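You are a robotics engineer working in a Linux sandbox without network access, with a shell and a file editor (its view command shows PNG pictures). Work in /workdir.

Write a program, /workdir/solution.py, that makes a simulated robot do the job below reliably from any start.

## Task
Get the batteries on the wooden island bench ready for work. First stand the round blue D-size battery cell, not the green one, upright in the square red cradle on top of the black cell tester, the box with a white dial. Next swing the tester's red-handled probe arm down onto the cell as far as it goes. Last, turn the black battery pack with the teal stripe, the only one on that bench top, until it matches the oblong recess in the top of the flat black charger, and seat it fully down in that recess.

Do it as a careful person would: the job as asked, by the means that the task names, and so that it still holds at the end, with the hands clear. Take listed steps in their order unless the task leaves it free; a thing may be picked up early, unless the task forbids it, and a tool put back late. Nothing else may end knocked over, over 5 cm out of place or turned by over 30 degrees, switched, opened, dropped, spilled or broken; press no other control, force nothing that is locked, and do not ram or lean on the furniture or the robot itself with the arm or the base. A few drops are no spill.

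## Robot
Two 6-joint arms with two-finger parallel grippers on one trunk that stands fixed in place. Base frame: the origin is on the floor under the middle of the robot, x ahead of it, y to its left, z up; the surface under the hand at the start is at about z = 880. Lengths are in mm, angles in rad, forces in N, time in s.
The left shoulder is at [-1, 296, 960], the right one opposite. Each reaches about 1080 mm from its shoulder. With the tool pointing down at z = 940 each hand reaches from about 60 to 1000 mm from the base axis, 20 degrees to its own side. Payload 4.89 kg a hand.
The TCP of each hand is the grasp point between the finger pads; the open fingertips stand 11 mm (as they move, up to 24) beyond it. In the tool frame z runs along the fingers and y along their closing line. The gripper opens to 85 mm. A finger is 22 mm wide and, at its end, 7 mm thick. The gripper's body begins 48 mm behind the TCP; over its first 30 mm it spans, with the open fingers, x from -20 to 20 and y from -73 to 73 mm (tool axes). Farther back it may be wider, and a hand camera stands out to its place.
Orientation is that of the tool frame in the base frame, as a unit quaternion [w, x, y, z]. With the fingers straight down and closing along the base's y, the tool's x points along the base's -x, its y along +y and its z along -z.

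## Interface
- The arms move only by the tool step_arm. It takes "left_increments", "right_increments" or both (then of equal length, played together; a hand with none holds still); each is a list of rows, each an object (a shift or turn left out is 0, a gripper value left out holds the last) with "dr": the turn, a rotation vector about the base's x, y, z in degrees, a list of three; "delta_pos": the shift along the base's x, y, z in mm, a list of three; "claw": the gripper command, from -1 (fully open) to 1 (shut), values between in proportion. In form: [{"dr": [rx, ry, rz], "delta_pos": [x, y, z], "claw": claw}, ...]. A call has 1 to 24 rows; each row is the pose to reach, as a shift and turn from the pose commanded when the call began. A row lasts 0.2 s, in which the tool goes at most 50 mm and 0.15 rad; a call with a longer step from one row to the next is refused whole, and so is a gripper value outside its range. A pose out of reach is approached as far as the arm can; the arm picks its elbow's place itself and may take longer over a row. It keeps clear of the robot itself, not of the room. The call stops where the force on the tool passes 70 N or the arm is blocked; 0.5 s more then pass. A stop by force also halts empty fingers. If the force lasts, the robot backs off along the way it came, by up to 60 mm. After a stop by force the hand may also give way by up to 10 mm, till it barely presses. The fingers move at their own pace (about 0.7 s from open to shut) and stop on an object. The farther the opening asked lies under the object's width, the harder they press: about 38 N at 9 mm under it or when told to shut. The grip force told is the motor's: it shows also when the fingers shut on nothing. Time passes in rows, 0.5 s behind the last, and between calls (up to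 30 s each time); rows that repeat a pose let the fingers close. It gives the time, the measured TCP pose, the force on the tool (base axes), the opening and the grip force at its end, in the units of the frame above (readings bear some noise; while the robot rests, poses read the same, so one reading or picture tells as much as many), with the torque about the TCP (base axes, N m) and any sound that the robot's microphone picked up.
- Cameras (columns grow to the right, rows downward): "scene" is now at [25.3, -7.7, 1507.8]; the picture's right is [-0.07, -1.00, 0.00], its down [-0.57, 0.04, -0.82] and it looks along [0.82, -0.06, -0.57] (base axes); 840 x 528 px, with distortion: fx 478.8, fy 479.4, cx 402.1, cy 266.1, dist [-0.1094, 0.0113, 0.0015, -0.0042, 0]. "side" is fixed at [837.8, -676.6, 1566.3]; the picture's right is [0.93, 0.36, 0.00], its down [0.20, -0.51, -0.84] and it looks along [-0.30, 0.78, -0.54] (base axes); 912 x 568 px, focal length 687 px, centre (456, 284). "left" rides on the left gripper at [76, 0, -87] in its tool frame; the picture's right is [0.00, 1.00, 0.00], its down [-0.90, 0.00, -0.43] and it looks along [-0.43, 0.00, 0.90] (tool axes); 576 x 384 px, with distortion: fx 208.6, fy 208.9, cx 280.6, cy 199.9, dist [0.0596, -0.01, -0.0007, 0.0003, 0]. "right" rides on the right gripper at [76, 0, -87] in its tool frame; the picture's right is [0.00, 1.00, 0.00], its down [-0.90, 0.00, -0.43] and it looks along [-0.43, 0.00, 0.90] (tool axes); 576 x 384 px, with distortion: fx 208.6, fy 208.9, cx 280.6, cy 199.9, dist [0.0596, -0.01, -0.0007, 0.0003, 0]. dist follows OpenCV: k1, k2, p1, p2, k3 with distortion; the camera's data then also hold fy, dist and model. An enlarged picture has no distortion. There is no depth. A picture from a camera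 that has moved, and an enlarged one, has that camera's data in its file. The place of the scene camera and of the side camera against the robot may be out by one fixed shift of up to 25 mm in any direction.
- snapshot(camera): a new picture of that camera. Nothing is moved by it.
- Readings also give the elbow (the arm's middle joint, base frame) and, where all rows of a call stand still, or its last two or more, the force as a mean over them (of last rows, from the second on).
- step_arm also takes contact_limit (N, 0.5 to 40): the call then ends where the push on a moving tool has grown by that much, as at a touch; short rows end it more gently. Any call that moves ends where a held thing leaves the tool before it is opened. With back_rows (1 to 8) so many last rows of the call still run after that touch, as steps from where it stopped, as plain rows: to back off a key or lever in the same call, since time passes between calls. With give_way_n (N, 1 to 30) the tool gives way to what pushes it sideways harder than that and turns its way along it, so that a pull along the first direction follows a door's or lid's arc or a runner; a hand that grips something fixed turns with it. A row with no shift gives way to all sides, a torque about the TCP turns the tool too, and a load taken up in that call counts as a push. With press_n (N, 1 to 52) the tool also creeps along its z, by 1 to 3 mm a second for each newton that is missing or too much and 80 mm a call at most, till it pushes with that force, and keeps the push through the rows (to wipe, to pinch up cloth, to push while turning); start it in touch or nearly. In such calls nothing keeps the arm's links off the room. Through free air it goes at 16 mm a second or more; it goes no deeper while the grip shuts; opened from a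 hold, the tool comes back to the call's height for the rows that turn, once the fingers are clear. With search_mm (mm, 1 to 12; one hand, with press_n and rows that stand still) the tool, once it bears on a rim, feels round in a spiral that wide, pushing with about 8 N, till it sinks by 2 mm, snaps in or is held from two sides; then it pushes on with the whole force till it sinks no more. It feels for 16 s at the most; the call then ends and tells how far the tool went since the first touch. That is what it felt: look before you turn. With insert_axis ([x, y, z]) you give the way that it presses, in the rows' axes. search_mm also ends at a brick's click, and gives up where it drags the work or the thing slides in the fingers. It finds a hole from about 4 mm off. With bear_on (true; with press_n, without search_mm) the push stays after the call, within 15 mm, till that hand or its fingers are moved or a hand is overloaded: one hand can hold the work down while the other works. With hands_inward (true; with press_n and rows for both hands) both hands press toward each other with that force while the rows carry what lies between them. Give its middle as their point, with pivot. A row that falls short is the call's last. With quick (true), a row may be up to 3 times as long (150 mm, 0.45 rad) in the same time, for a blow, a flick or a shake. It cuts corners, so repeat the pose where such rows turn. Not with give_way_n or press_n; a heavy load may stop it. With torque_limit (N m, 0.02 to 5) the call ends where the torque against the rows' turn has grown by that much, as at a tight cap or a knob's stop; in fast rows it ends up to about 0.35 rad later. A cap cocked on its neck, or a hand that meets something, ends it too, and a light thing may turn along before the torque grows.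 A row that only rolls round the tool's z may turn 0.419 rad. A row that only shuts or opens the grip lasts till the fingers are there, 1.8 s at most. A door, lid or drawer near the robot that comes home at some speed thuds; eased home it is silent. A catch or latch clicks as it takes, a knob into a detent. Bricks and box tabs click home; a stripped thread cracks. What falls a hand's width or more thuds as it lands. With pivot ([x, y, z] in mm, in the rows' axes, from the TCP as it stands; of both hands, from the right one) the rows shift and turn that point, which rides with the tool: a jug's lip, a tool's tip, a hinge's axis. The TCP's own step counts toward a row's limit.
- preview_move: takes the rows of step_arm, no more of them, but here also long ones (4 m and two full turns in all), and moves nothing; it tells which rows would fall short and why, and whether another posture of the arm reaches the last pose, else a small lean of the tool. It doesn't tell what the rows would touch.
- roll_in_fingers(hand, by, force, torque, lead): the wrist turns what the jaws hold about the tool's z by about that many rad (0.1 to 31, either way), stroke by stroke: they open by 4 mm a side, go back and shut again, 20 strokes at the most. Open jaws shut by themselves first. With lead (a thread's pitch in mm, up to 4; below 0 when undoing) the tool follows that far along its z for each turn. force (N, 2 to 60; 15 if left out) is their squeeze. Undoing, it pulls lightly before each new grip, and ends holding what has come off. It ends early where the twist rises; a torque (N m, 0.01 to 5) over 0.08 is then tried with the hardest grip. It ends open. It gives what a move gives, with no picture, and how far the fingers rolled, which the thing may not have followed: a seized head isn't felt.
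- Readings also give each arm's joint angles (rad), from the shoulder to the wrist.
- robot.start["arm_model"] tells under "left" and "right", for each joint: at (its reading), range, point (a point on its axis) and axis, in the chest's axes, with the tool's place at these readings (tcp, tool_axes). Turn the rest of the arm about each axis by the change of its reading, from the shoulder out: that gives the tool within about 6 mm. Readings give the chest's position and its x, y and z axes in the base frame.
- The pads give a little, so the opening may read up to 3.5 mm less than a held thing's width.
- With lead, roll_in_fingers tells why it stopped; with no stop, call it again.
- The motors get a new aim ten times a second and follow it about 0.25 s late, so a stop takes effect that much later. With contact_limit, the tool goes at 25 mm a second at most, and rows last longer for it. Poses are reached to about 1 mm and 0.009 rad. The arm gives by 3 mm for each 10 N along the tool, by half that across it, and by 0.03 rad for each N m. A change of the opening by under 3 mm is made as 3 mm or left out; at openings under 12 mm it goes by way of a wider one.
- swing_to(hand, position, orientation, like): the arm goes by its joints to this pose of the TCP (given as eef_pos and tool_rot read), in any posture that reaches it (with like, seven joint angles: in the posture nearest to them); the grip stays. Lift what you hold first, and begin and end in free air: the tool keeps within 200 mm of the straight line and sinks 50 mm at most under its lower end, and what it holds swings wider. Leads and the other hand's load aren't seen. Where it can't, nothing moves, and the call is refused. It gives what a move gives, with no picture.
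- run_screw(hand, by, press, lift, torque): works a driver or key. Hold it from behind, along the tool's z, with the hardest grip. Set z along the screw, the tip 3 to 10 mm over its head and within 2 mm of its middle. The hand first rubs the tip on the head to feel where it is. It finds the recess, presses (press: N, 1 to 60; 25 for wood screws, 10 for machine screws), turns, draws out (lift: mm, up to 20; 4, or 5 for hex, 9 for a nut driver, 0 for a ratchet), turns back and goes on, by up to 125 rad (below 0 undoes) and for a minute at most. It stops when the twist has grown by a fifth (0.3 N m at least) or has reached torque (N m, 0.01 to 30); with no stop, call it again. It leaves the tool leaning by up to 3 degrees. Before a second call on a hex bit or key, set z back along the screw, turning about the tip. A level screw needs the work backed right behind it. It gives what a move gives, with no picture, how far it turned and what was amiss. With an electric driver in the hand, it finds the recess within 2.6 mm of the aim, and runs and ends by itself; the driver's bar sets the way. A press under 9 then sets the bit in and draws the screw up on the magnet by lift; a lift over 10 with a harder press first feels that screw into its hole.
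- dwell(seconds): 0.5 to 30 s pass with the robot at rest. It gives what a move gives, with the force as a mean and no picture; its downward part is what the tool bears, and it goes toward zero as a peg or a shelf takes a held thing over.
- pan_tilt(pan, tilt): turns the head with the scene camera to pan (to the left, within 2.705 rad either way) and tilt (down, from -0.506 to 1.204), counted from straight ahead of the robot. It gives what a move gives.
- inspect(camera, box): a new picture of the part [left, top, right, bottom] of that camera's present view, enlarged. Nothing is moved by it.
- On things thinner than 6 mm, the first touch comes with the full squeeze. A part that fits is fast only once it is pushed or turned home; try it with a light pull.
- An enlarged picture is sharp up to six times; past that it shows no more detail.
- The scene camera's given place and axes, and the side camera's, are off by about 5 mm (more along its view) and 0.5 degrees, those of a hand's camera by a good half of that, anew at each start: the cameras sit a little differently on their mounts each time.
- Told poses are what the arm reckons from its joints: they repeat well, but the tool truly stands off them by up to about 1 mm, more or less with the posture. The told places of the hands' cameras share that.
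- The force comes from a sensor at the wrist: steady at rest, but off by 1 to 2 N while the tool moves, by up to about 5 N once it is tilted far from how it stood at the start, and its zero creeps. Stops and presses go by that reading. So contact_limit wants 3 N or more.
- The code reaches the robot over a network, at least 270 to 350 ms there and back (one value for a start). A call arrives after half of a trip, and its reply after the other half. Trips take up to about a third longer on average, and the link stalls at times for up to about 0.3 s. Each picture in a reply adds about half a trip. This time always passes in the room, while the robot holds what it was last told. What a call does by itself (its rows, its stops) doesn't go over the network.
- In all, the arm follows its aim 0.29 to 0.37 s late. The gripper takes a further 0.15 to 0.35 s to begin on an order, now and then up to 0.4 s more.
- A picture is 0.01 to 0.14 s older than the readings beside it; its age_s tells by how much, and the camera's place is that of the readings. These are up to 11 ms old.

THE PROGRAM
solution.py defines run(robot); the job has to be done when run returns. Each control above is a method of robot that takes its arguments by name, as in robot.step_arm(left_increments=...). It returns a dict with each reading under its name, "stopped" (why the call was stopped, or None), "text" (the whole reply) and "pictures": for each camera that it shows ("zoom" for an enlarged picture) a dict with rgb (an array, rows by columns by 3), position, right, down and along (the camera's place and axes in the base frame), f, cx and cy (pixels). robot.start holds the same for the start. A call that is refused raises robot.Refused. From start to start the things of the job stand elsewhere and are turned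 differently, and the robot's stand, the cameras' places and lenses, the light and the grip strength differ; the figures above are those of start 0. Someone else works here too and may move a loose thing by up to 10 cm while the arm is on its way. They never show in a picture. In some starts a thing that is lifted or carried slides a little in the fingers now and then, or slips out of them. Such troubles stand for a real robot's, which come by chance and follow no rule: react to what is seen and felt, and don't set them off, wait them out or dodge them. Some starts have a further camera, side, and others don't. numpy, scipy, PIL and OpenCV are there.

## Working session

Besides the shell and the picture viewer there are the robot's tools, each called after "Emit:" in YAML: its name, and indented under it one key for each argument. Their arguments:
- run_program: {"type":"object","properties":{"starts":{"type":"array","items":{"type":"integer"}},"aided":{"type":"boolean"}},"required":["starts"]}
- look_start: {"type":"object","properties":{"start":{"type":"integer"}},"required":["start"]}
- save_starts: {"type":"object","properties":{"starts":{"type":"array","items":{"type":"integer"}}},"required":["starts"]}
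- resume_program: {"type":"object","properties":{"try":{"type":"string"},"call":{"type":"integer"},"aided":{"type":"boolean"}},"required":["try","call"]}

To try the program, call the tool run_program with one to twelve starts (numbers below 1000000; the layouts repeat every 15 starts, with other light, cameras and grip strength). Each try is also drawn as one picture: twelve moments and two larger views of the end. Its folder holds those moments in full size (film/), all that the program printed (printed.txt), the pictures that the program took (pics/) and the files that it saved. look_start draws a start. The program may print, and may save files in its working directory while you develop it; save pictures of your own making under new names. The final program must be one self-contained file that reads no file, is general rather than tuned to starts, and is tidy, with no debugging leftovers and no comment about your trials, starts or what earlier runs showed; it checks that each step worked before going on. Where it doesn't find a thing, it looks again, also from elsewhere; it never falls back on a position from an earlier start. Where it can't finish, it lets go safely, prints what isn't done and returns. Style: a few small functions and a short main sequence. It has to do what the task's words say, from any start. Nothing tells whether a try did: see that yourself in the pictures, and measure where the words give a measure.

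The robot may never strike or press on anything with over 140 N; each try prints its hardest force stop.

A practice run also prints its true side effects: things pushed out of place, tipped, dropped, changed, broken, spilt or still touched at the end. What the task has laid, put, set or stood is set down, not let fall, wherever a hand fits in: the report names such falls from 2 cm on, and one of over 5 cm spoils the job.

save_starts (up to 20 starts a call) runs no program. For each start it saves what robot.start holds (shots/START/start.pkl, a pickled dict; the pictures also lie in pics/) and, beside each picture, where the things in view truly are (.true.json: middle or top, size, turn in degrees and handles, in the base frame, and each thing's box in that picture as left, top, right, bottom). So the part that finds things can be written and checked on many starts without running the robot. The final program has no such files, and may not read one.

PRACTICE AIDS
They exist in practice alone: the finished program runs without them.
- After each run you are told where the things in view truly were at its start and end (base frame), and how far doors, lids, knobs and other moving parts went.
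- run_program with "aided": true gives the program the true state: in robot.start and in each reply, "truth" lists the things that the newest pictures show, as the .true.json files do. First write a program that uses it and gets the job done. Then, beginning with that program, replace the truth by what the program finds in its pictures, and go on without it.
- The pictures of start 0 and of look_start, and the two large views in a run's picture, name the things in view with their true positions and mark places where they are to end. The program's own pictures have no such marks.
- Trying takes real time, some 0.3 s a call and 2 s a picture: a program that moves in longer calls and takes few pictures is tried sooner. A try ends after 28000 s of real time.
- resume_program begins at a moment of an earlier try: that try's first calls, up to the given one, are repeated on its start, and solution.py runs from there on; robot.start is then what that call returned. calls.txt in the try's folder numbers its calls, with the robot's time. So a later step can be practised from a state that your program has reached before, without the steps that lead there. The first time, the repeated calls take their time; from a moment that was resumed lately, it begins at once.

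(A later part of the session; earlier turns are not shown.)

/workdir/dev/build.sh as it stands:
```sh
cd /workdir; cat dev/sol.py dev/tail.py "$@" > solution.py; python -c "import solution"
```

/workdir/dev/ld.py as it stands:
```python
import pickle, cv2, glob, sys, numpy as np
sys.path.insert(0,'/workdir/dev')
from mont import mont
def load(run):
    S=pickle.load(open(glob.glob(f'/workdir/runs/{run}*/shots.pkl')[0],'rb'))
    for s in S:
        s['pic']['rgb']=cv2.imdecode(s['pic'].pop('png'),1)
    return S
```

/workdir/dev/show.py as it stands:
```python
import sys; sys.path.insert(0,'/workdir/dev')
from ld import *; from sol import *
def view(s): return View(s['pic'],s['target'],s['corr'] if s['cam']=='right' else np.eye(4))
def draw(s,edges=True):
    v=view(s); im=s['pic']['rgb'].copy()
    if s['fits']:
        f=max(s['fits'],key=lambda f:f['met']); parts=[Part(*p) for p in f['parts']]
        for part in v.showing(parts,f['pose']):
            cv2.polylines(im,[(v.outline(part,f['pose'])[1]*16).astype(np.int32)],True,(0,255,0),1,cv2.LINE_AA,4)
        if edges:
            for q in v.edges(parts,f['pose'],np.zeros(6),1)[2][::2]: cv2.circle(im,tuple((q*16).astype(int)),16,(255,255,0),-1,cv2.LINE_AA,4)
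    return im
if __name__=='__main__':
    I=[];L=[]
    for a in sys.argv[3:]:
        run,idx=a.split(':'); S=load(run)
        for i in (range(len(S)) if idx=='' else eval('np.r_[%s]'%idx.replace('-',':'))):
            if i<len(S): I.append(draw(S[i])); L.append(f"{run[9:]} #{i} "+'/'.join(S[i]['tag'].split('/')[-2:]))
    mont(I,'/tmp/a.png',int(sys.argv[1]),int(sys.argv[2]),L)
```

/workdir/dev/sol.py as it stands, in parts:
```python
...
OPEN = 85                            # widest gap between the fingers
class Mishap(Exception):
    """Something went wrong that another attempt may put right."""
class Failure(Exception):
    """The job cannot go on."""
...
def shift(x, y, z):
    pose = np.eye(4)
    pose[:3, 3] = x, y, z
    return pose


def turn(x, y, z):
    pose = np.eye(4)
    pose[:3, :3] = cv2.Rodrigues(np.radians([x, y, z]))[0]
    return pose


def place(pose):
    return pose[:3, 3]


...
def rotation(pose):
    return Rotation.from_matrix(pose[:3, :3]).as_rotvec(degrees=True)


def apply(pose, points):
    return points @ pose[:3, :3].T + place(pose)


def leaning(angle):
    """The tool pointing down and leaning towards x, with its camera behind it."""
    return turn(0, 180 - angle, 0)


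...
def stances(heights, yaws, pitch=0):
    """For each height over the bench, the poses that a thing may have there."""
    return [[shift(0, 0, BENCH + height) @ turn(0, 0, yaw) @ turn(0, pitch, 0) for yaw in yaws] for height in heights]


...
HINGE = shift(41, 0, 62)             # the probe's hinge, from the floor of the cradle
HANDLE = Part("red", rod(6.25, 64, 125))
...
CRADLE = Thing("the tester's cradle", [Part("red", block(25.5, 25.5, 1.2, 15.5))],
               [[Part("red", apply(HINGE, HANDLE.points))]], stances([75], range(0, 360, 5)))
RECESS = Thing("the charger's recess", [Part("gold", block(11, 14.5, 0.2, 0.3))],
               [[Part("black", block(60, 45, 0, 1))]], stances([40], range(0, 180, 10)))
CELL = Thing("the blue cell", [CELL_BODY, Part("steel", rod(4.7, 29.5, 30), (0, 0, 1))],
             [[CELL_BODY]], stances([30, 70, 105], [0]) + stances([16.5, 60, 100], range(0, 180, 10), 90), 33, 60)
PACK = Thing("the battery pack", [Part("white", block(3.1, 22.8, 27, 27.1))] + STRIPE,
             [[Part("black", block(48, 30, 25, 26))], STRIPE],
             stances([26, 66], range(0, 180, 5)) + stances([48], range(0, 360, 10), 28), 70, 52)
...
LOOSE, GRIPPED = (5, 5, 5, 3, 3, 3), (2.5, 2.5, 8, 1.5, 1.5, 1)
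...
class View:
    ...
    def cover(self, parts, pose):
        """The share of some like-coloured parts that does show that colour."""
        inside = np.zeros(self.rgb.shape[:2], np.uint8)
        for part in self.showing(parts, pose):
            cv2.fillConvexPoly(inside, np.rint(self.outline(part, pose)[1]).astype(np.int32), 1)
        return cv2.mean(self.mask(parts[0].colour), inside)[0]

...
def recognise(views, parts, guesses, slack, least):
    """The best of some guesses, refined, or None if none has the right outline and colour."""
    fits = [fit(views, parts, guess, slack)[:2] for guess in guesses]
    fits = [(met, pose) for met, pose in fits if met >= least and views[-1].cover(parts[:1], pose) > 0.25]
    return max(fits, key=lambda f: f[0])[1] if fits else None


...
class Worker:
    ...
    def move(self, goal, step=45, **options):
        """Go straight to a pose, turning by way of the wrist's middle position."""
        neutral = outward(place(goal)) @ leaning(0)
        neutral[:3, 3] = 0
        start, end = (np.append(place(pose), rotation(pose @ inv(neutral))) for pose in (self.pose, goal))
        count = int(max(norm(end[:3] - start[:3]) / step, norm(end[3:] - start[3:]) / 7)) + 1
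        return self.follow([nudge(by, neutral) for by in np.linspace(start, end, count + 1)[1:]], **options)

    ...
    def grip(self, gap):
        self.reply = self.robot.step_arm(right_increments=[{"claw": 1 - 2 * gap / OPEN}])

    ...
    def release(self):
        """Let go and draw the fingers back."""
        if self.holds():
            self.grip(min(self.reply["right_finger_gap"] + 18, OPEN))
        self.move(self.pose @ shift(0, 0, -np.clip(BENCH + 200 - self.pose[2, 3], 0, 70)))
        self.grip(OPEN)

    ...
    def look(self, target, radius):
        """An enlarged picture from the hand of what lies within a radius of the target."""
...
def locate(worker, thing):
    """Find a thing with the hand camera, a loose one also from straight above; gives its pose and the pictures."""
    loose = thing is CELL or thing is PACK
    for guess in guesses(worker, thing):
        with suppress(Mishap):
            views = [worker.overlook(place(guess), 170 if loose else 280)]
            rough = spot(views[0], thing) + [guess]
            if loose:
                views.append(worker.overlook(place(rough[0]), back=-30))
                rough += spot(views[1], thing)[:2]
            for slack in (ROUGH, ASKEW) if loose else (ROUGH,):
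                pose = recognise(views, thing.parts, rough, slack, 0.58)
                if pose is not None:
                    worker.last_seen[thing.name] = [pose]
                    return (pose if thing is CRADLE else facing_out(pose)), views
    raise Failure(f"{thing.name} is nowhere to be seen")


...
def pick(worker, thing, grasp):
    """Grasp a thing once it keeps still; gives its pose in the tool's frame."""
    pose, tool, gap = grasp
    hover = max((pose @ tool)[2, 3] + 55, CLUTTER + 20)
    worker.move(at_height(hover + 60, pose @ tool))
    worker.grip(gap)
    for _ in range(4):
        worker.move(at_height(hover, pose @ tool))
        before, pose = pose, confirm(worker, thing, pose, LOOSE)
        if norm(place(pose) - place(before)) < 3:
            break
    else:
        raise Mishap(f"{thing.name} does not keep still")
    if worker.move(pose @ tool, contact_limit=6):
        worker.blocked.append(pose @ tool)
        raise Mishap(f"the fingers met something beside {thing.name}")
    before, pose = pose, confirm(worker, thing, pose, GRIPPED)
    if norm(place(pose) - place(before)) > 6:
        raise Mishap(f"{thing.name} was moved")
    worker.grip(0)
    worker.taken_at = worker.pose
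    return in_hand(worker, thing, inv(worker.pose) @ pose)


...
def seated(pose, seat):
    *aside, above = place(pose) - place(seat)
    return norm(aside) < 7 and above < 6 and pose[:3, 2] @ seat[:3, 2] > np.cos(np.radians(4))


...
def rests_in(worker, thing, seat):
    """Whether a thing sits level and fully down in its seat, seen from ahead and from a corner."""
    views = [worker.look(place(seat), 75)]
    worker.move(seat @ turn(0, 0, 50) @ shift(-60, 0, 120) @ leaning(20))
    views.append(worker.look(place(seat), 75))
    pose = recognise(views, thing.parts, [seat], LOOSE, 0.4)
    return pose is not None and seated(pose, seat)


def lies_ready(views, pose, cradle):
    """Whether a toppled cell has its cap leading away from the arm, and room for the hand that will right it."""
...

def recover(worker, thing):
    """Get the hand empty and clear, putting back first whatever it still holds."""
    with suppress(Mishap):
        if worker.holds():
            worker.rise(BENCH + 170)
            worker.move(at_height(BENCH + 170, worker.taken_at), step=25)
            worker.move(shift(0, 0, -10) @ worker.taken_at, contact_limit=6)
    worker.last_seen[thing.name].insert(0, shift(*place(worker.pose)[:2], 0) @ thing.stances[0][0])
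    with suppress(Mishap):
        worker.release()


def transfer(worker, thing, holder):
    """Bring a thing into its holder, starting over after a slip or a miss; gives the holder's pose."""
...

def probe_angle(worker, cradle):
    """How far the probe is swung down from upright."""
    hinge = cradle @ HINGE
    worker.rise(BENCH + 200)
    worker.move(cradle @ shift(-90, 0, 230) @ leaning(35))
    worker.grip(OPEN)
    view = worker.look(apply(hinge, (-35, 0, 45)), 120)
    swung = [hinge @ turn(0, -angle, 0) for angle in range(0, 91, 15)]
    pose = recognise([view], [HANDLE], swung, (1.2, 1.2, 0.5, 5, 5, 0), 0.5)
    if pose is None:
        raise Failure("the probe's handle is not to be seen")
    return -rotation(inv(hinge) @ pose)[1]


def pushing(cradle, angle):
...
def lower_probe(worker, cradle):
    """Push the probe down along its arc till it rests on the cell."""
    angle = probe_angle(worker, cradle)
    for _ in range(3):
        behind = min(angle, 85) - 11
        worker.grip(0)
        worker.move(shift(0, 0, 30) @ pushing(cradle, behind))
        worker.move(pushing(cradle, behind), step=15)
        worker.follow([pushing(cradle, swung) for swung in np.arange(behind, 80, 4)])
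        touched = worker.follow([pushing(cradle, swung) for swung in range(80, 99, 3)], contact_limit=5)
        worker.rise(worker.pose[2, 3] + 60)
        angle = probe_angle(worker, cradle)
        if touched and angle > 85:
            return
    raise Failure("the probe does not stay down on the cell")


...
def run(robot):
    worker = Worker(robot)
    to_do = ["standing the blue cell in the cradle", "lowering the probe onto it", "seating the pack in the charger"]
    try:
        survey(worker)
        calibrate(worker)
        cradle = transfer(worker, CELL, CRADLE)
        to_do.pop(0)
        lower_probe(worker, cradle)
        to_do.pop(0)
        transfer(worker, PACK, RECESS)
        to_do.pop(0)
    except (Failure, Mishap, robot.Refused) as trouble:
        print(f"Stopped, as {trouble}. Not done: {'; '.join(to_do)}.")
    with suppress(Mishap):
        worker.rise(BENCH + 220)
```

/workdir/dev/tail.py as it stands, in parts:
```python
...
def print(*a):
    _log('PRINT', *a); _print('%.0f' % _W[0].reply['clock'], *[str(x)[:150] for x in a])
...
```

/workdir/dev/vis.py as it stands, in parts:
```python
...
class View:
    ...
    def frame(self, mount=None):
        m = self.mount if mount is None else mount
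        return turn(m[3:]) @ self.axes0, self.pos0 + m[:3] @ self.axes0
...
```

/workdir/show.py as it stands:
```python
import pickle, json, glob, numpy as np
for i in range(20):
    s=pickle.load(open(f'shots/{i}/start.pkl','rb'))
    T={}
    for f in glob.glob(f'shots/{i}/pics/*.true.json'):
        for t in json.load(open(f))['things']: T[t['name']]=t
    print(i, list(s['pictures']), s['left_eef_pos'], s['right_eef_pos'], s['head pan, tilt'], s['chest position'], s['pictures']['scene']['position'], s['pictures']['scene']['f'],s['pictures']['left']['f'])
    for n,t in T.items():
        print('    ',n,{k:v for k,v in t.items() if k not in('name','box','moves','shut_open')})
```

```bash
cd /workdir; python - <<'E'
s=open('dev/sol.py').read()
def rep(a,b):
    global s
    assert s.count(a)==1,a
    s=s.replace(a,b)
rep('''    """Grasp a thing once it keeps still; gives its pose in the tool's frame."""''','''    """Centre the hand over a thing, come down and grasp it; gives its pose in the tool's frame."""''')
rep('''raise Mishap(f"{thing.name} does not keep still")''','''raise Mishap(f"the hand could not be centred over {thing.name}")''')
rep('''    pose = recognise(views, thing.parts, [seat], LOOSE, 0.4)
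    return pose is not None and seated(pose, seat)
''','''    pose = recognise(views, thing.parts, [seat], LOOSE, 0.4)
    if thing is CELL and views[0].cover(CRADLE.parts, seat @ shift(0, 0, -CELL.height / 2)) < 0.2:
        return False
    return pose is not None and seated(pose, seat)
''')
rep('''    worker.move(cradle @ shift(-90, 0, 230) @ leaning(35))
    worker.grip(OPEN)
    view = worker.look(apply(hinge, (-35, 0, 45)), 120)
    swung = [hinge @ turn(0, -angle, 0) for angle in range(0, 91, 15)]
    pose = recognise([view], [HANDLE], swung, (1.2, 1.2, 0.5, 5, 5, 0), 0.5)
    if pose is None:
        raise Failure("the probe's handle is not to be seen")
    return -rotation(inv(hinge) @ pose)[1]
''','''    worker.grip(OPEN)
    for bearing in (0, 25, -25):
        worker.move(cradle @ turn(0, 0, bearing) @ shift(-90, 0, 230) @ leaning(35))
        view = worker.look(apply(hinge, (-45, 0, 35)), 130)
        pose = recognise([view], [HANDLE], swung, (1.2, 1.2, 0.5, 5, 5, 0), 0.5)
        if pose is not None:
            return -rotation(inv(hinge) @ pose)[1]
    raise Failure("the probe's handle is not to be seen")
''')
rep('''    hinge = cradle @ HINGE
    worker.rise''','''    hinge = cradle @ HINGE
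    swung = [hinge @ turn(0, -angle, 0) for angle in range(0, 91, 15)]
    worker.rise''')
rep('''def recover(worker, thing):
''','''def let_go(worker):
''')
rep('''    worker.last_seen[thing.name].insert(0, shift(*place(worker.pose)[:2], 0) @ thing.stances[0][0])
    with suppress(Mishap):
        worker.release()
''','''    with suppress(Mishap):
        worker.release()


def recover(worker, thing):
    """Let go, and note to look for a thing under the hand first."""
    let_go(worker)
    worker.last_seen[thing.name].insert(0, shift(*place(worker.pose)[:2], 0) @ thing.stances[0][0])
''')
rep('''        if touched and angle > 85:''','''        if touched and angle > DOWN:''')
rep('''behind = min(angle, 85) - 11''','''behind = min(angle, DOWN) - 11''')
rep('''def probe_angle(''','''DOWN = 85                            # least swing of a probe that rests on the cell


def probe_angle(''')
rep('''    to_do = ["standing the blue cell in the cradle", "lowering the probe onto it", "seating the pack in the charger"]
''','''    to_do = ["standing the blue cell in the cradle", "lowering the probe onto it",
             "seating the pack in the charger", "checking that the probe is still down"]
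''')
rep('''        transfer(worker, PACK, RECESS)
        to_do.pop(0)
''','''        transfer(worker, PACK, RECESS)
        to_do.pop(0)
        if probe_angle(worker, cradle) < DOWN:
            lower_probe(worker, cradle)
''')
rep('''Not done: {'; '.join(to_do)}.")
''','''Not done: {'; '.join(to_do)}.")
        let_go(worker)
''')
open('dev/sol.py','w').write(s)
E
cat > /tmp/t3.py <<'E'
import sys,glob; sys.path.insert(0,'/workdir/dev')
from show import *
for d in sorted(glob.glob('/workdir/runs/019*')):
    S=load(d.split('/')[-1])
    i=[k for k,s in enumerate(S) if 'rests_in:cell' in s['tag']][0]
    fl=S[i+1]['fits'][0]['guess']@shift(0,0,-30)
    print([round(view(S[k]).cover(CRADLE.parts,fl@shift(*o)),2) for k in (i,i+1) for o in ((0,0,0),(-45,0,0),(0,45,0))],end=' ')
E
python /tmp/t3.py
```

```text
[0.68, 0.3, 0.15, 0.47, 0.17, 0.1] [0.51, 0.26, 0.14, 0.5, 0.18, 0.11] [0.47, 0.22, 0.12, 0.47, 0.17, 0.08] [0.5, 0.23, 0.13, 0.51, 0.18, 0.1] [0.49, 0.24, 0.14, 0.49, 0.17, 0.1] [0.49, 0.25, 0.14, 0.5, 0.19, 0.11] [0.51, 0.25, 0.12, 0.5, 0.19, 0.1] [0.48, 0.25, 0.13, 0.46, 0.18, 0.09] [0.51, 0.25, 0.14, 0.51, 0.18, 0.11] [0.49, 0.25, 0.13, 0.47, 0.19, 0.1] [0.49, 0.24, 0.14, 0.5, 0.18, 0.12] [0.51, 0.24, 0.14, 0.49, 0.18, 0.1] 
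```

```bash
cd /workdir; python - <<'E'
s=open('dev/sol.py').read()
s=s.replace("views[0].cover(CRADLE.parts, seat @ shift(0, 0, -CELL.height / 2)) < 0.2","views[1].cover(CRADLE.parts, seat @ shift(0, 0, -CELL.height / 2)) < 0.3")
open('dev/sol.py','w').write(s)
E
sh dev/build.sh; sed -n '/^def set_down/,$p' dev/sol.py | sed -n '1,200p' | grep -n '' | sed -n '50,75p' | cut -d: -f2-; awk 'length>120' dev/sol.py | wc -l
```

```text
        raise Mishap(f"{CELL.name} could not be laid down")


def let_go(worker):
    """Get the hand empty and clear, putting back first whatever it still holds."""
    with suppress(Mishap):
        if worker.holds():
            worker.rise(BENCH + 170)
            worker.move(at_height(BENCH + 170, worker.taken_at), step=25)
            worker.move(shift(0, 0, -10) @ worker.taken_at, contact_limit=6)
    with suppress(Mishap):
        worker.release()


def recover(worker, thing):
    """Let go, and note to look for a thing under the hand first."""
    let_go(worker)
    worker.last_seen[thing.name].insert(0, shift(*place(worker.pose)[:2], 0) @ thing.stances[0][0])


def transfer(worker, thing, holder):
    """Bring a thing into its holder, starting over after a slip or a miss; gives the holder's pose."""
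    floor = measure(worker, holder)
    for _ in range(15):
        try:
            pose, views = locate(worker, thing)
0
```

Emit:
run_program:
  starts: [112,113,114,115,116,117,118,119,128,129,143,144]
  aided: true

```text
start 112: the program ran to its end; ended at 167 s after 106 calls; force stops 0; side effects: none; picture: runs/020_start112/film.png
truly, at the start (base frame, mm): blue d cell middle [595.0, -153.0, 910.0], turned -70.0 degrees; cell tester cradle top [788.0, -60.0, 955.0], turned -45.0 degrees; cell tester probe middle [817.0, -31.0, 1100.0], turned to 0.0 degrees (shut 0.0, open 90.0); battery pack middle [506.0, -63.0, 906.0], turned 88.0 degrees; charger dock top [641.0, 76.0, 920.0], turned -45.0 degrees; green d cell middle [675.0, -244.0, 910.0], turned -45.0 degrees; cell test button middle [728.0, -71.0, 962.0], slid to -0.0 (shut 0.0, open 5.0)
truly, at the end (base frame, mm): blue d cell middle [787.0, -61.0, 985.0], turned -88.0 degrees; cell tester cradle top [788.0, -60.0, 955.0], turned -45.0 degrees; cell tester probe middle [759.0, -89.0, 1019.0], turned to 89.3 degrees (shut 0.0, open 90.0); battery pack middle [640.0, 75.0, 946.0], turned 135.0 degrees; charger dock top [641.0, 76.0, 920.0], turned -45.0 degrees; cell test button middle [728.0, -71.0, 962.0], slid to -0.0 (shut 0.0, open 5.0); cell tester middle [776.0, -72.0, 952.0], turned -45.0 degrees; green d cell middle [675.0, -244.0, 910.0], turned -45.0 degrees; soldering station middle [958.0, -202.0, 927.0], turned -45.0 degrees; pack charger middle [647.0, 81.0, 906.0], turned -45.0 degrees; soldering station switch middle [929.0, -282.0, 919.0], turned to -0.0 degrees (shut 0.0, open 50.0); trailer lamp board middle [774.0, -343.0, 889.0], turned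 -45.0 degrees; pack charger plug middle [867.0, 174.0, 1010.0], turned -45.0 degrees; pack charger cord middle [799.0, 144.0, 919.0]; reel of solder wire middle [821.0, -414.0, 894.0], turned -140.0 degrees; soldering iron middle [973.0, -356.0, 920.0], turned -45.0 degrees
truly, parts that move: cell tester probe turns from 0 (shut) to 90 (open) degrees: 0 at the start, 0 to 89.4 on the way, 89.3 at the end; cell test button slides from 0 (shut) to 5 (open) mm: -0 at the start, -0 to -0 on the way, -0 at the end; soldering station switch turns from 0 (shut) to 50 (open) degrees: -0 at the start, -0 to -0 on the way, -0 at the end
47 Starting over: the blue cell is not where it should be

start 113: the program ran to its end; ended at 183 s after 109 calls; force stops 0; side effects: none; picture: runs/020_start113/film.png
truly, at the start (base frame, mm): blue d cell middle [827.0, -285.0, 910.0], turned -172.0 degrees; cell tester cradle top [788.0, -60.0, 955.0], turned -45.0 degrees; cell tester probe middle [817.0, -31.0, 1100.0], turned to 0.0 degrees (shut 0.0, open 90.0); battery pack middle [633.0, -156.0, 906.0], turned 95.0 degrees; charger dock top [641.0, 76.0, 920.0], turned -45.0 degrees
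truly, at the end (base frame, mm): blue d cell middle [790.0, -60.0, 985.0], turned 179.0 degrees; cell tester cradle top [788.0, -60.0, 955.0], turned -45.0 degrees; cell tester probe middle [759.0, -89.0, 1019.0], turned to 89.3 degrees (shut 0.0, open 90.0); battery pack middle [641.0, 76.0, 946.0], turned 135.0 degrees; charger dock top [641.0, 76.0, 920.0], turned -45.0 degrees; cell test button middle [728.0, -71.0, 962.0], slid to -0.0 (shut 0.0, open 5.0); cell tester middle [776.0, -72.0, 952.0], turned -45.0 degrees; green d cell middle [675.0, -244.0, 910.0], turned -45.0 degrees; soldering station middle [958.0, -201.0, 927.0], turned -45.0 degrees; pack charger middle [647.0, 81.0, 906.0], turned -45.0 degrees; soldering station switch middle [929.0, -282.0, 919.0], turned to -0.0 degrees (shut 0.0, open 50.0); pack charger plug middle [867.0, 174.0, 1010.0], turned -45.0 degrees; trailer lamp board middle [774.0, -343.0, 889.0], turned -45.0 degrees; pack charger cord middle [799.0, 145.0, 919.0]; reel of solder wire middle [821.0, -414.0, 894.0], turned -140.0 degrees; soldering iron middle [973.0, -356.0, 920.0], turned -45.0 degrees
truly, parts that move: cell tester probe turns from 0 (shut) to 90 (open) degrees: 0 at the start, 0 to 89.4 on the way, 89.3 at the end; cell test button slides from 0 (shut) to 5 (open) mm: -0 at the start, -0 to -0 on the way, -0 at the end; soldering station switch turns from 0 (shut) to 50 (open) degrees: -0 at the start, -0 to -0 on the way, -0 at the end
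132 Starting over: stopped in row 4 (right hand): the held thing left the tool; the commanded pose is now the measured one

start 114: the program ran to its end; ended at 900 s after 556 calls; force stops 0; side effects: none; picture: runs/020_start114/film.png
truly, at the start (base frame, mm): blue d cell middle [629.0, 5.0, 910.0], turned 91.0 degrees; cell tester cradle top [859.0, 11.0, 955.0], turned -45.0 degrees; cell tester probe middle [888.0, 40.0, 1100.0], turned to 0.0 degrees (shut 0.0, open 90.0); battery pack middle [576.0, -88.0, 906.0], turned 119.0 degrees; charger dock top [712.0, 147.0, 920.0], turned -45.0 degrees
truly, at the end (base frame, mm): blue d cell middle [858.0, 10.0, 985.0], turned 86.0 degrees; cell tester cradle top [859.0, 11.0, 955.0], turned -45.0 degrees; cell tester probe middle [830.0, -18.0, 1018.0], turned to 89.3 degrees (shut 0.0, open 90.0); battery pack middle [710.0, 145.0, 946.0], turned 135.0 degrees; charger dock top [712.0, 146.0, 920.0], turned -45.0 degrees; cell test button middle [799.0, 0.0, 962.0], slid to -0.0 (shut 0.0, open 5.0); cell tester middle [847.0, -1.0, 952.0], turned -45.0 degrees; green d cell middle [746.0, -173.0, 910.0], turned -45.0 degrees; soldering station middle [1029.0, -131.0, 927.0], turned -45.0 degrees; pack charger middle [717.0, 152.0, 906.0], turned -45.0 degrees; soldering station switch middle [999.0, -211.0, 919.0], turned to -0.0 degrees (shut 0.0, open 50.0); trailer lamp board middle [845.0, -272.0, 889.0], turned -45.0 degrees; pack charger plug middle [937.0, 244.0, 1010.0], turned -45.0 degrees; pack charger cord middle [870.0, 215.0, 919.0]; reel of solder wire middle [892.0, -343.0, 894.0], turned -140.0 degrees; soldering iron middle [1044.0, -285.0, 920.0], turned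 -45.0 degrees
truly, parts that move: cell tester probe turns from 0 (shut) to 90 (open) degrees: 0 at the start, 0 to 89.4 on the way, 89.3 at the end; cell test button slides from 0 (shut) to 5 (open) mm: -0 at the start, -0 to -0 on the way, -0 at the end; batteries drawer slides from 0 (shut) to 336 (open) mm: 0 at the start, 0 to 0 on the way, 0 at the end; soldering station switch turns from 0 (shut) to 50 (open) degrees: -0 at the start, -0 to -0 on the way, -0 at the end
51 Starting over: the blue cell is not where it should be
710 Starting over: the battery pack is not where it should be
834 Starting over: the battery pack is not where it should be

start 115: the program ran to its end; ended at 172 s after 104 calls; force stops 0; side effects: none; picture: runs/020_start115/film.png
truly, at the start (base frame, mm): blue d cell middle [688.0, -257.0, 910.0], turned -46.0 degrees; cell tester cradle top [824.0, -25.0, 955.0], turned -45.0 degrees; cell tester probe middle [853.0, 4.0, 1100.0], turned to 0.0 degrees (shut 0.0, open 90.0); battery pack middle [600.0, -86.0, 906.0], turned -23.0 degrees; charger dock top [677.0, 111.0, 920.0], turned -45.0 degrees
truly, at the end (base frame, mm): blue d cell middle [824.0, -25.0, 985.0], turned -49.0 degrees; cell tester cradle top [824.0, -25.0, 955.0], turned -45.0 degrees; cell tester probe middle [795.0, -54.0, 1019.0], turned to 89.3 degrees (shut 0.0, open 90.0); battery pack middle [677.0, 111.0, 946.0], turned -45.0 degrees; charger dock top [677.0, 111.0, 920.0], turned -45.0 degrees; cell test button middle [764.0, -35.0, 962.0], slid to -0.0 (shut 0.0, open 5.0); cell tester middle [812.0, -37.0, 952.0], turned -45.0 degrees; green d cell middle [711.0, -208.0, 910.0], turned -45.0 degrees;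 soldering station middle [994.0, -166.0, 927.0], turned -45.0 degrees; pack charger middle [682.0, 117.0, 906.0], turned -45.0 degrees; soldering station switch middle [964.0, -246.0, 919.0], turned to -0.0 degrees (shut 0.0, open 50.0); trailer lamp board middle [810.0, -307.0, 889.0], turned -45.0 degrees; pack charger plug middle [902.0, 209.0, 1010.0], turned -45.0 degrees; pack charger cord middle [835.0, 180.0, 919.0]; reel of solder wire middle [857.0, -379.0, 894.0], turned -140.0 degrees; soldering iron middle [1008.0, -321.0, 920.0], turned -45.0 degrees
truly, parts that move: cell tester probe turns from 0 (shut) to 90 (open) degrees: 0 at the start, 0 to 89.4 on the way, 89.3 at the end; cell test button slides from 0 (shut) to 5 (open) mm: -0 at the start, -0 to -0 on the way, -0 at the end; batteries drawer slides from 0 (shut) to 336 (open) mm: 0 at the start, 0 to 0 on the way, 0 at the end; soldering station switch turns from 0 (shut) to 50 (open) degrees: -0 at the start, -0 to -0 on the way, -0 at the end
50 Starting over: the blue cell is not where it should be

start 116: the program ran to its end; ended at 168 s after 104 calls; force stops 0; side effects: none; picture: runs/020_start116/film.png
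truly, at the start (base frame, mm): blue d cell middle [690.0, -283.0, 910.0], turned -36.0 degrees; cell tester cradle top [824.0, -25.0, 955.0], turned -45.0 degrees; cell tester probe middle [853.0, 4.0, 1100.0], turned to 0.0 degrees (shut 0.0, open 90.0); battery pack middle [566.0, -2.0, 906.0], turned 90.0 degrees; charger dock top [677.0, 111.0, 920.0], turned -45.0 degrees
truly, at the end (base frame, mm): blue d cell middle [825.0, -23.0, 985.0], turned -34.0 degrees; cell tester cradle top [824.0, -25.0, 955.0], turned -45.0 degrees; cell tester probe middle [795.0, -54.0, 1019.0], turned to 89.2 degrees (shut 0.0, open 90.0); battery pack middle [677.0, 111.0, 946.0], turned 135.0 degrees; charger dock top [677.0, 111.0, 920.0], turned -45.0 degrees; cell test button middle [764.0, -35.0, 962.0], slid to -0.0 (shut 0.0, open 5.0); cell tester middle [812.0, -37.0, 952.0], turned -45.0 degrees; green d cell middle [711.0, -208.0, 910.0], turned -45.0 degrees; soldering station middle [994.0, -166.0, 927.0], turned -45.0 degrees; pack charger middle [682.0, 117.0, 906.0], turned -45.0 degrees; soldering station switch middle [964.0, -246.0, 919.0], turned to -0.0 degrees (shut 0.0, open 50.0); trailer lamp board middle [810.0, -307.0, 889.0], turned -45.0 degrees; pack charger plug middle [902.0, 209.0, 1010.0], turned -45.0 degrees; pack charger cord middle [835.0, 180.0, 919.0]; reel of solder wire middle [857.0, -379.0, 894.0], turned -140.0 degrees; soldering iron middle [1008.0, -321.0, 920.0], turned -45.0 degrees
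truly, parts that move: cell tester probe turns from 0 (shut) to 90 (open) degrees: 0 at the start, 0 to 89.4 on the way, 89.2 at the end; cell test button slides from 0 (shut) to 5 (open) mm: -0 at the start, -0 to -0 on the way, -0 at the end; batteries drawer slides from 0 (shut) to 336 (open) mm: 0 at the start, 0 to 0 on the way, 0 at the end; soldering station switch turns from 0 (shut) to 50 (open) degrees: -0 at the start, -0 to -0 on the way, -0 at the end
47 Starting over: the blue cell is not where it should be

start 117: the program ran to its end; ended at 187 s after 115 calls; force stops 0; side effects: none; picture: runs/020_start117/film.png
truly, at the start (base frame, mm): blue d cell middle [769.0, -191.0, 910.0], turned 130.0 degrees; cell tester cradle top [824.0, -25.0, 955.0], turned -45.0 degrees; cell tester probe middle [853.0, 4.0, 1100.0], turned to 0.0 degrees (shut 0.0, open 90.0); battery pack middle [578.0, -34.0, 906.0], turned 143.0 degrees; charger dock top [677.0, 111.0, 920.0], turned -45.0 degrees
truly, at the end (base frame, mm): blue d cell middle [823.0, -25.0, 985.0], turned 122.0 degrees; cell tester cradle top [824.0, -25.0, 955.0], turned -45.0 degrees; cell tester probe middle [795.0, -54.0, 1019.0], turned to 89.3 degrees (shut 0.0, open 90.0); battery pack middle [675.0, 110.0, 946.0], turned 135.0 degrees; charger dock top [677.0, 111.0, 920.0], turned -45.0 degrees; cell test button middle [764.0, -35.0, 962.0], slid to -0.0 (shut 0.0, open 5.0); cell tester middle [812.0, -37.0, 952.0], turned -45.0 degrees; green d cell middle [711.0, -209.0, 910.0], turned -45.0 degrees; soldering station middle [993.0, -166.0, 927.0], turned -45.0 degrees; pack charger middle [682.0, 117.0, 906.0], turned -45.0 degrees; soldering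 station switch middle [964.0, -247.0, 919.0], turned to -0.0 degrees (shut 0.0, open 50.0); trailer lamp board middle [810.0, -308.0, 889.0], turned -45.0 degrees; pack charger plug middle [902.0, 209.0, 1010.0], turned -45.0 degrees; pack charger cord middle [835.0, 180.0, 919.0]; reel of solder wire middle [857.0, -379.0, 894.0], turned -140.0 degrees; soldering iron middle [1008.0, -321.0, 920.0], turned -45.0 degrees
truly, parts that move: cell tester probe turns from 0 (shut) to 90 (open) degrees: 0 at the start, 0 to 89.4 on the way, 89.3 at the end; cell test button slides from 0 (shut) to 5 (open) mm: -0 at the start, -0 to -0 on the way, -0 at the end; batteries drawer slides from 0 (shut) to 336 (open) mm: 0 at the start, 0 to 0 on the way, 0 at the end; soldering station switch turns from 0 (shut) to 50 (open) degrees: -0 at the start, -0 to -0 on the way, -0 at the end
49 Starting over: the blue cell is not where it should be

start 118: the program ran to its end; ended at 183 s after 109 calls; force stops 0; side effects: none; picture: runs/020_start118/film.png
truly, at the start (base frame, mm): blue d cell middle [783.0, -216.0, 910.0], turned -57.0 degrees; cell tester cradle top [824.0, -25.0, 955.0], turned -45.0 degrees; cell tester probe middle [853.0, 4.0, 1100.0], turned to 0.0 degrees (shut 0.0, open 90.0); battery pack middle [513.0, -120.0, 906.0], turned 98.0 degrees; charger dock top [677.0, 111.0, 920.0], turned -45.0 degrees
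truly, at the end (base frame, mm): blue d cell middle [825.0, -24.0, 985.0], turned -69.0 degrees; cell tester cradle top [824.0, -25.0, 955.0], turned -45.0 degrees; cell tester probe middle [795.0, -54.0, 1019.0], turned to 89.2 degrees (shut 0.0, open 90.0); battery pack middle [677.0, 112.0, 946.0], turned 135.0 degrees; charger dock top [677.0, 111.0, 920.0], turned -45.0 degrees; cell test button middle [764.0, -35.0, 962.0], slid to -0.0 (shut 0.0, open 5.0); cell tester middle [812.0, -37.0, 952.0], turned -45.0 degrees; green d cell middle [711.0, -208.0, 910.0], turned -45.0 degrees; soldering station middle [994.0, -166.0, 927.0], turned -45.0 degrees; pack charger middle [682.0, 117.0, 906.0], turned -45.0 degrees; soldering station switch middle [964.0, -246.0, 919.0], turned to -0.0 degrees (shut 0.0, open 50.0); pack charger plug middle [902.0, 209.0, 1010.0], turned -45.0 degrees; trailer lamp board middle [810.0, -307.0, 889.0], turned -45.0 degrees; pack charger cord middle [835.0, 180.0, 919.0]; reel of solder wire middle [857.0, -379.0, 894.0], turned -140.0 degrees; soldering iron middle [1008.0, -321.0, 920.0], turned -45.0 degrees
truly, parts that move: cell tester probe turns from 0 (shut) to 90 (open) degrees: 0 at the start, 0 to 89.3 on the way, 89.2 at the end; cell test button slides from 0 (shut) to 5 (open) mm: -0 at the start, -0 to -0 on the way, -0 at the end; batteries drawer slides from 0 (shut) to 336 (open) mm: 0 at the start, 0 to 0 on the way, 0 at the end; soldering station switch turns from 0 (shut) to 50 (open) degrees: -0 at the start, -0 to -0 on the way, -0 at the end
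58 Starting over: stopped in row 5 (right hand): the held thing left the tool; the commanded pose is now the measured one

start 119: the program ran to its end; ended at 155 s after 96 calls; force stops 0; side effects: none; picture: runs/020_start119/film.png
truly, at the start (base frame, mm): blue d cell middle [798.0, -186.0, 910.0], turned 9.0 degrees; cell tester cradle top [824.0, -25.0, 955.0], turned -45.0 degrees; cell tester probe middle [853.0, 4.0, 1100.0], turned to 0.0 degrees (shut 0.0, open 90.0); battery pack middle [603.0, -70.0, 906.0], turned 101.0 degrees; charger dock top [677.0, 111.0, 920.0], turned -45.0 degrees
truly, at the end (base frame, mm): blue d cell middle [822.0, -25.0, 985.0], turned 8.0 degrees; cell tester cradle top [824.0, -25.0, 955.0], turned -45.0 degrees; cell tester probe middle [795.0, -54.0, 1018.0], turned to 89.3 degrees (shut 0.0, open 90.0); battery pack middle [677.0, 111.0, 946.0], turned 135.0 degrees; charger dock top [677.0, 111.0, 920.0], turned -45.0 degrees; cell test button middle [764.0, -35.0, 962.0], slid to -0.0 (shut 0.0, open 5.0); cell tester middle [812.0, -37.0, 952.0], turned -45.0 degrees; green d cell middle [711.0, -208.0, 910.0], turned -45.0 degrees; soldering station middle [994.0, -166.0, 927.0], turned -45.0 degrees; pack charger middle [682.0, 117.0, 906.0], turned -45.0 degrees; soldering station switch middle [964.0, -246.0, 919.0], turned to -0.0 degrees (shut 0.0, open 50.0); trailer lamp board middle [810.0, -307.0, 889.0], turned -45.0 degrees; pack charger plug middle [902.0, 209.0, 1010.0], turned -45.0 degrees; pack charger cord middle [835.0, 180.0, 919.0]; reel of solder wire middle [857.0, -379.0, 894.0], turned -140.0 degrees; soldering iron middle [1008.0, -321.0, 920.0],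 turned -45.0 degrees
truly, parts that move: cell tester probe turns from 0 (shut) to 90 (open) degrees: 0 at the start, 0 to 89.4 on the way, 89.3 at the end; cell test button slides from 0 (shut) to 5 (open) mm: -0 at the start, -0 to -0 on the way, -0 at the end; batteries drawer slides from 0 (shut) to 336 (open) mm: 0 at the start, 0 to 0 on the way, 0 at the end; soldering station switch turns from 0 (shut) to 50 (open) degrees: -0 at the start, -0 to -0 on the way, -0 at the end

start 128: the program ran to its end; ended at 153 s after 94 calls; force stops 0; side effects: none; picture: runs/020_start128/film.png
truly, at the start (base frame, mm): blue d cell middle [827.0, -285.0, 910.0], turned -172.0 degrees; cell tester cradle top [788.0, -60.0, 955.0], turned -45.0 degrees; cell tester probe middle [817.0, -31.0, 1100.0], turned to 0.0 degrees (shut 0.0, open 90.0); battery pack middle [633.0, -156.0, 906.0], turned 95.0 degrees; charger dock top [641.0, 76.0, 920.0], turned -45.0 degrees
truly, at the end (base frame, mm): blue d cell middle [789.0, -60.0, 985.0], turned -176.0 degrees; cell tester cradle top [788.0, -60.0, 955.0], turned -45.0 degrees; cell tester probe middle [759.0, -89.0, 1019.0], turned to 89.3 degrees (shut 0.0, open 90.0); battery pack middle [641.0, 76.0, 946.0], turned 135.0 degrees; charger dock top [641.0, 76.0, 920.0], turned -45.0 degrees; cell test button middle [728.0, -71.0, 962.0], slid to -0.0 (shut 0.0, open 5.0); cell tester middle [776.0, -72.0, 952.0], turned -45.0 degrees; green d cell middle [675.0, -244.0, 910.0], turned -45.0 degrees; soldering station middle [958.0, -201.0, 927.0], turned -45.0 degrees; pack charger middle [647.0, 81.0, 906.0], turned -45.0 degrees; soldering station switch middle [929.0,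 -282.0, 919.0], turned to -0.0 degrees (shut 0.0, open 50.0); trailer lamp board middle [774.0, -343.0, 889.0], turned -45.0 degrees; pack charger plug middle [867.0, 174.0, 1010.0], turned -45.0 degrees; pack charger cord middle [799.0, 145.0, 919.0]; reel of solder wire middle [821.0, -414.0, 894.0], turned -140.0 degrees; soldering iron middle [973.0, -356.0, 920.0], turned -45.0 degrees
truly, parts that move: cell tester probe turns from 0 (shut) to 90 (open) degrees: 0 at the start, 0 to 89.3 on the way, 89.3 at the end; cell test button slides from 0 (shut) to 5 (open) mm: -0 at the start, -0 to -0 on the way, -0 at the end; soldering station switch turns from 0 (shut) to 50 (open) degrees: -0 at the start, -0 to -0 on the way, -0 at the end; heat gun switch turns from 0 (shut) to 50 (open) degrees: -0 at the start, -0 to -0 on the way, -0 at the end

start 129: the program ran to its end; ended at 445 s after 275 calls; force stops 0; side effects: none; picture: runs/020_start129/film.png
truly, at the start (base frame, mm): blue d cell middle [629.0, 5.0, 910.0], turned 91.0 degrees; cell tester cradle top [859.0, 11.0, 955.0], turned -45.0 degrees; cell tester probe middle [888.0, 40.0, 1100.0], turned to 0.0 degrees (shut 0.0, open 90.0); battery pack middle [576.0, -88.0, 906.0], turned 119.0 degrees; charger dock top [712.0, 147.0, 920.0], turned -45.0 degrees
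truly, at the end (base frame, mm): blue d cell middle [859.0, 9.0, 985.0], turned -150.0 degrees; cell tester cradle top [859.0, 11.0, 955.0], turned -45.0 degrees; cell tester probe middle [830.0, -18.0, 1019.0], turned to 89.3 degrees (shut 0.0, open 90.0); battery pack middle [711.0, 146.0, 946.0], turned 135.0 degrees; charger dock top [712.0, 147.0, 920.0], turned -45.0 degrees; cell test button middle [799.0, 0.0, 962.0], slid to -0.0 (shut 0.0, open 5.0); cell tester middle [847.0, -1.0, 952.0], turned -45.0 degrees; green d cell middle [746.0, -173.0, 910.0], turned -45.0 degrees; soldering station middle [1029.0, -131.0, 927.0], turned -45.0 degrees; pack charger middle [718.0, 152.0, 906.0], turned -45.0 degrees; soldering station switch middle [999.0, -211.0, 919.0], turned to -0.0 degrees (shut 0.0, open 50.0); trailer lamp board middle [845.0, -272.0, 889.0], turned -45.0 degrees; pack charger plug middle [937.0, 244.0, 1010.0], turned -45.0 degrees; pack charger cord middle [870.0, 215.0, 919.0]; reel of solder wire middle [892.0, -343.0, 894.0], turned -140.0 degrees; soldering iron middle [1044.0, -285.0, 920.0], turned -45.0 degrees
truly, parts that move: cell tester probe turns from 0 (shut) to 90 (open) degrees: 0 at the start, 0 to 89.4 on the way, 89.3 at the end; cell test button slides from 0 (shut) to 5 (open) mm: -0 at the start, -0 to -0 on the way, -0 at the end; batteries drawer slides from 0 (shut) to 336 (open) mm: 0 at the start, 0 to 0 on the way, 0 at the end; soldering station switch turns from 0 (shut) to 50 (open) degrees: -0 at the start, -0 to -0 on the way, -0 at the end
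48 Starting over: the blue cell is not where it should be
73 Starting over: stopped in row 5 (right hand): the held thing left the tool; the commanded pose is now the measured one
98 Starting over: stopped in row 5 (right hand): the held thing left the tool; the commanded pose is now the measured one
141 Starting over: a place is out of reach
182 Starting over: a place is out of reach
222 Starting over: a place is out of reach
246 Starting over: the blue cell is not in the fingers
395 Starting over: stopped in row 4 (right hand): the held thing left the tool; the commanded pose is now the measured one

start 143: the program ran to its end; ended at 174 s after 112 calls; force stops 0; side effects: none; picture: runs/020_start143/film.png
truly, at the start (base frame, mm): blue d cell middle [827.0, -285.0, 910.0], turned -172.0 degrees; cell tester cradle top [788.0, -60.0, 955.0], turned -45.0 degrees; cell tester probe middle [817.0, -31.0, 1100.0], turned to 0.0 degrees (shut 0.0, open 90.0); battery pack middle [633.0, -156.0, 906.0], turned 95.0 degrees; charger dock top [641.0, 76.0, 920.0], turned -45.0 degrees; green d cell middle [675.0, -244.0, 910.0], turned -45.0 degrees
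truly, at the end (base frame, mm): blue d cell middle [790.0, -59.0, 985.0], turned 173.0 degrees; cell tester cradle top [788.0, -60.0, 955.0], turned -45.0 degrees; cell tester probe middle [759.0, -89.0, 1019.0], turned to 89.2 degrees (shut 0.0, open 90.0); battery pack middle [642.0, 77.0, 946.0], turned 135.0 degrees; charger dock top [641.0, 76.0, 920.0], turned -45.0 degrees; cell test button middle [728.0, -71.0, 962.0], slid to -0.0 (shut 0.0, open 5.0); cell tester middle [776.0, -72.0, 952.0], turned -45.0 degrees; green d cell middle [675.0, -244.0, 910.0], turned -45.0 degrees; soldering station middle [958.0, -201.0, 927.0], turned -45.0 degrees; pack charger middle [647.0, 81.0, 906.0], turned -45.0 degrees; soldering station switch middle [929.0, -282.0, 919.0], turned to -0.0 degrees (shut 0.0, open 50.0); pack charger plug middle [867.0, 174.0, 1010.0], turned -45.0 degrees; trailer lamp board middle [774.0, -343.0, 889.0], turned -45.0 degrees; pack charger cord middle [799.0, 145.0, 919.0]; reel of solder wire middle [821.0, -414.0, 894.0], turned -140.0 degrees; soldering iron middle [973.0, -356.0, 920.0], turned -45.0 degrees
truly, parts that move: cell tester probe turns from 0 (shut) to 90 (open) degrees: 0 at the start, 0 to 89.3 on the way, 89.2 at the end; cell test button slides from 0 (shut) to 5 (open) mm: -0 at the start, -0 to -0 on the way, -0 at the end; soldering station switch turns from 0 (shut) to 50 (open) degrees: -0 at the start, -0 to -0 on the way, -0 at the end; heat gun switch turns from 0 (shut) to 50 (open) degrees: -0 at the start, -0 to -0 on the way, -0 at the end

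start 144: the program ran to its end; ended at 335 s after 213 calls; force stops 0; side effects: none; picture: runs/020_start144/film.png
truly, at the start (base frame, mm): blue d cell middle [629.0, 5.0, 910.0], turned 91.0 degrees; cell tester cradle top [859.0, 11.0, 955.0], turned -45.0 degrees; cell tester probe middle [888.0, 40.0, 1100.0], turned to 0.0 degrees (shut 0.0, open 90.0); battery pack middle [576.0, -88.0, 906.0], turned 119.0 degrees; charger dock top [712.0, 146.0, 920.0], turned -45.0 degrees
truly, at the end (base frame, mm): blue d cell middle [858.0, 11.0, 985.0], turned 120.0 degrees; cell tester cradle top [859.0, 11.0, 955.0], turned -45.0 degrees; cell tester probe middle [830.0, -19.0, 1019.0], turned to 89.3 degrees (shut 0.0, open 90.0); battery pack middle [712.0, 145.0, 946.0], turned 135.0 degrees; charger dock top [712.0, 146.0, 920.0], turned -45.0 degrees; cell test button middle [799.0, 0.0, 962.0], slid to -0.0 (shut 0.0, open 5.0); cell tester middle [847.0, -1.0, 952.0], turned -45.0 degrees; green d cell middle [746.0, -173.0, 910.0], turned -45.0 degrees; soldering station middle [1029.0, -131.0, 927.0], turned -45.0 degrees; pack charger middle [718.0, 152.0, 906.0], turned -45.0 degrees; soldering station switch middle [999.0, -211.0, 919.0], turned to -0.0 degrees (shut 0.0, open 50.0); trailer lamp board middle [845.0, -272.0, 889.0], turned -45.0 degrees; pack charger plug middle [937.0, 244.0, 1010.0], turned -45.0 degrees; pack charger cord middle [870.0, 215.0, 919.0]; reel of solder wire middle [892.0, -343.0, 894.0], turned -140.0 degrees; soldering iron middle [1044.0, -286.0, 920.0], turned -45.0 degrees
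truly, parts that move: cell tester probe turns from 0 (shut) to 90 (open) degrees: 0 at the start, 0 to 89.4 on the way, 89.3 at the end; cell test button slides from 0 (shut) to 5 (open) mm: -0 at the start, -0 to -0 on the way, -0 at the end; batteries drawer slides from 0 (shut) to 336 (open) mm: 0 at the start, 0 to 0 on the way, 0 at the end; soldering station switch turns from 0 (shut) to 50 (open) degrees: -0 at the start, -0 to -0 on the way, -0 at the end
77 Starting over: a place is out of reach
116 Starting over: a place is out of reach
154 Starting over: a place is out of reach
191 Starting over: a place is out of reach
284 Starting over: stopped in row 4 (right hand): the held thing left the tool; the commanded pose is now the measured one
```

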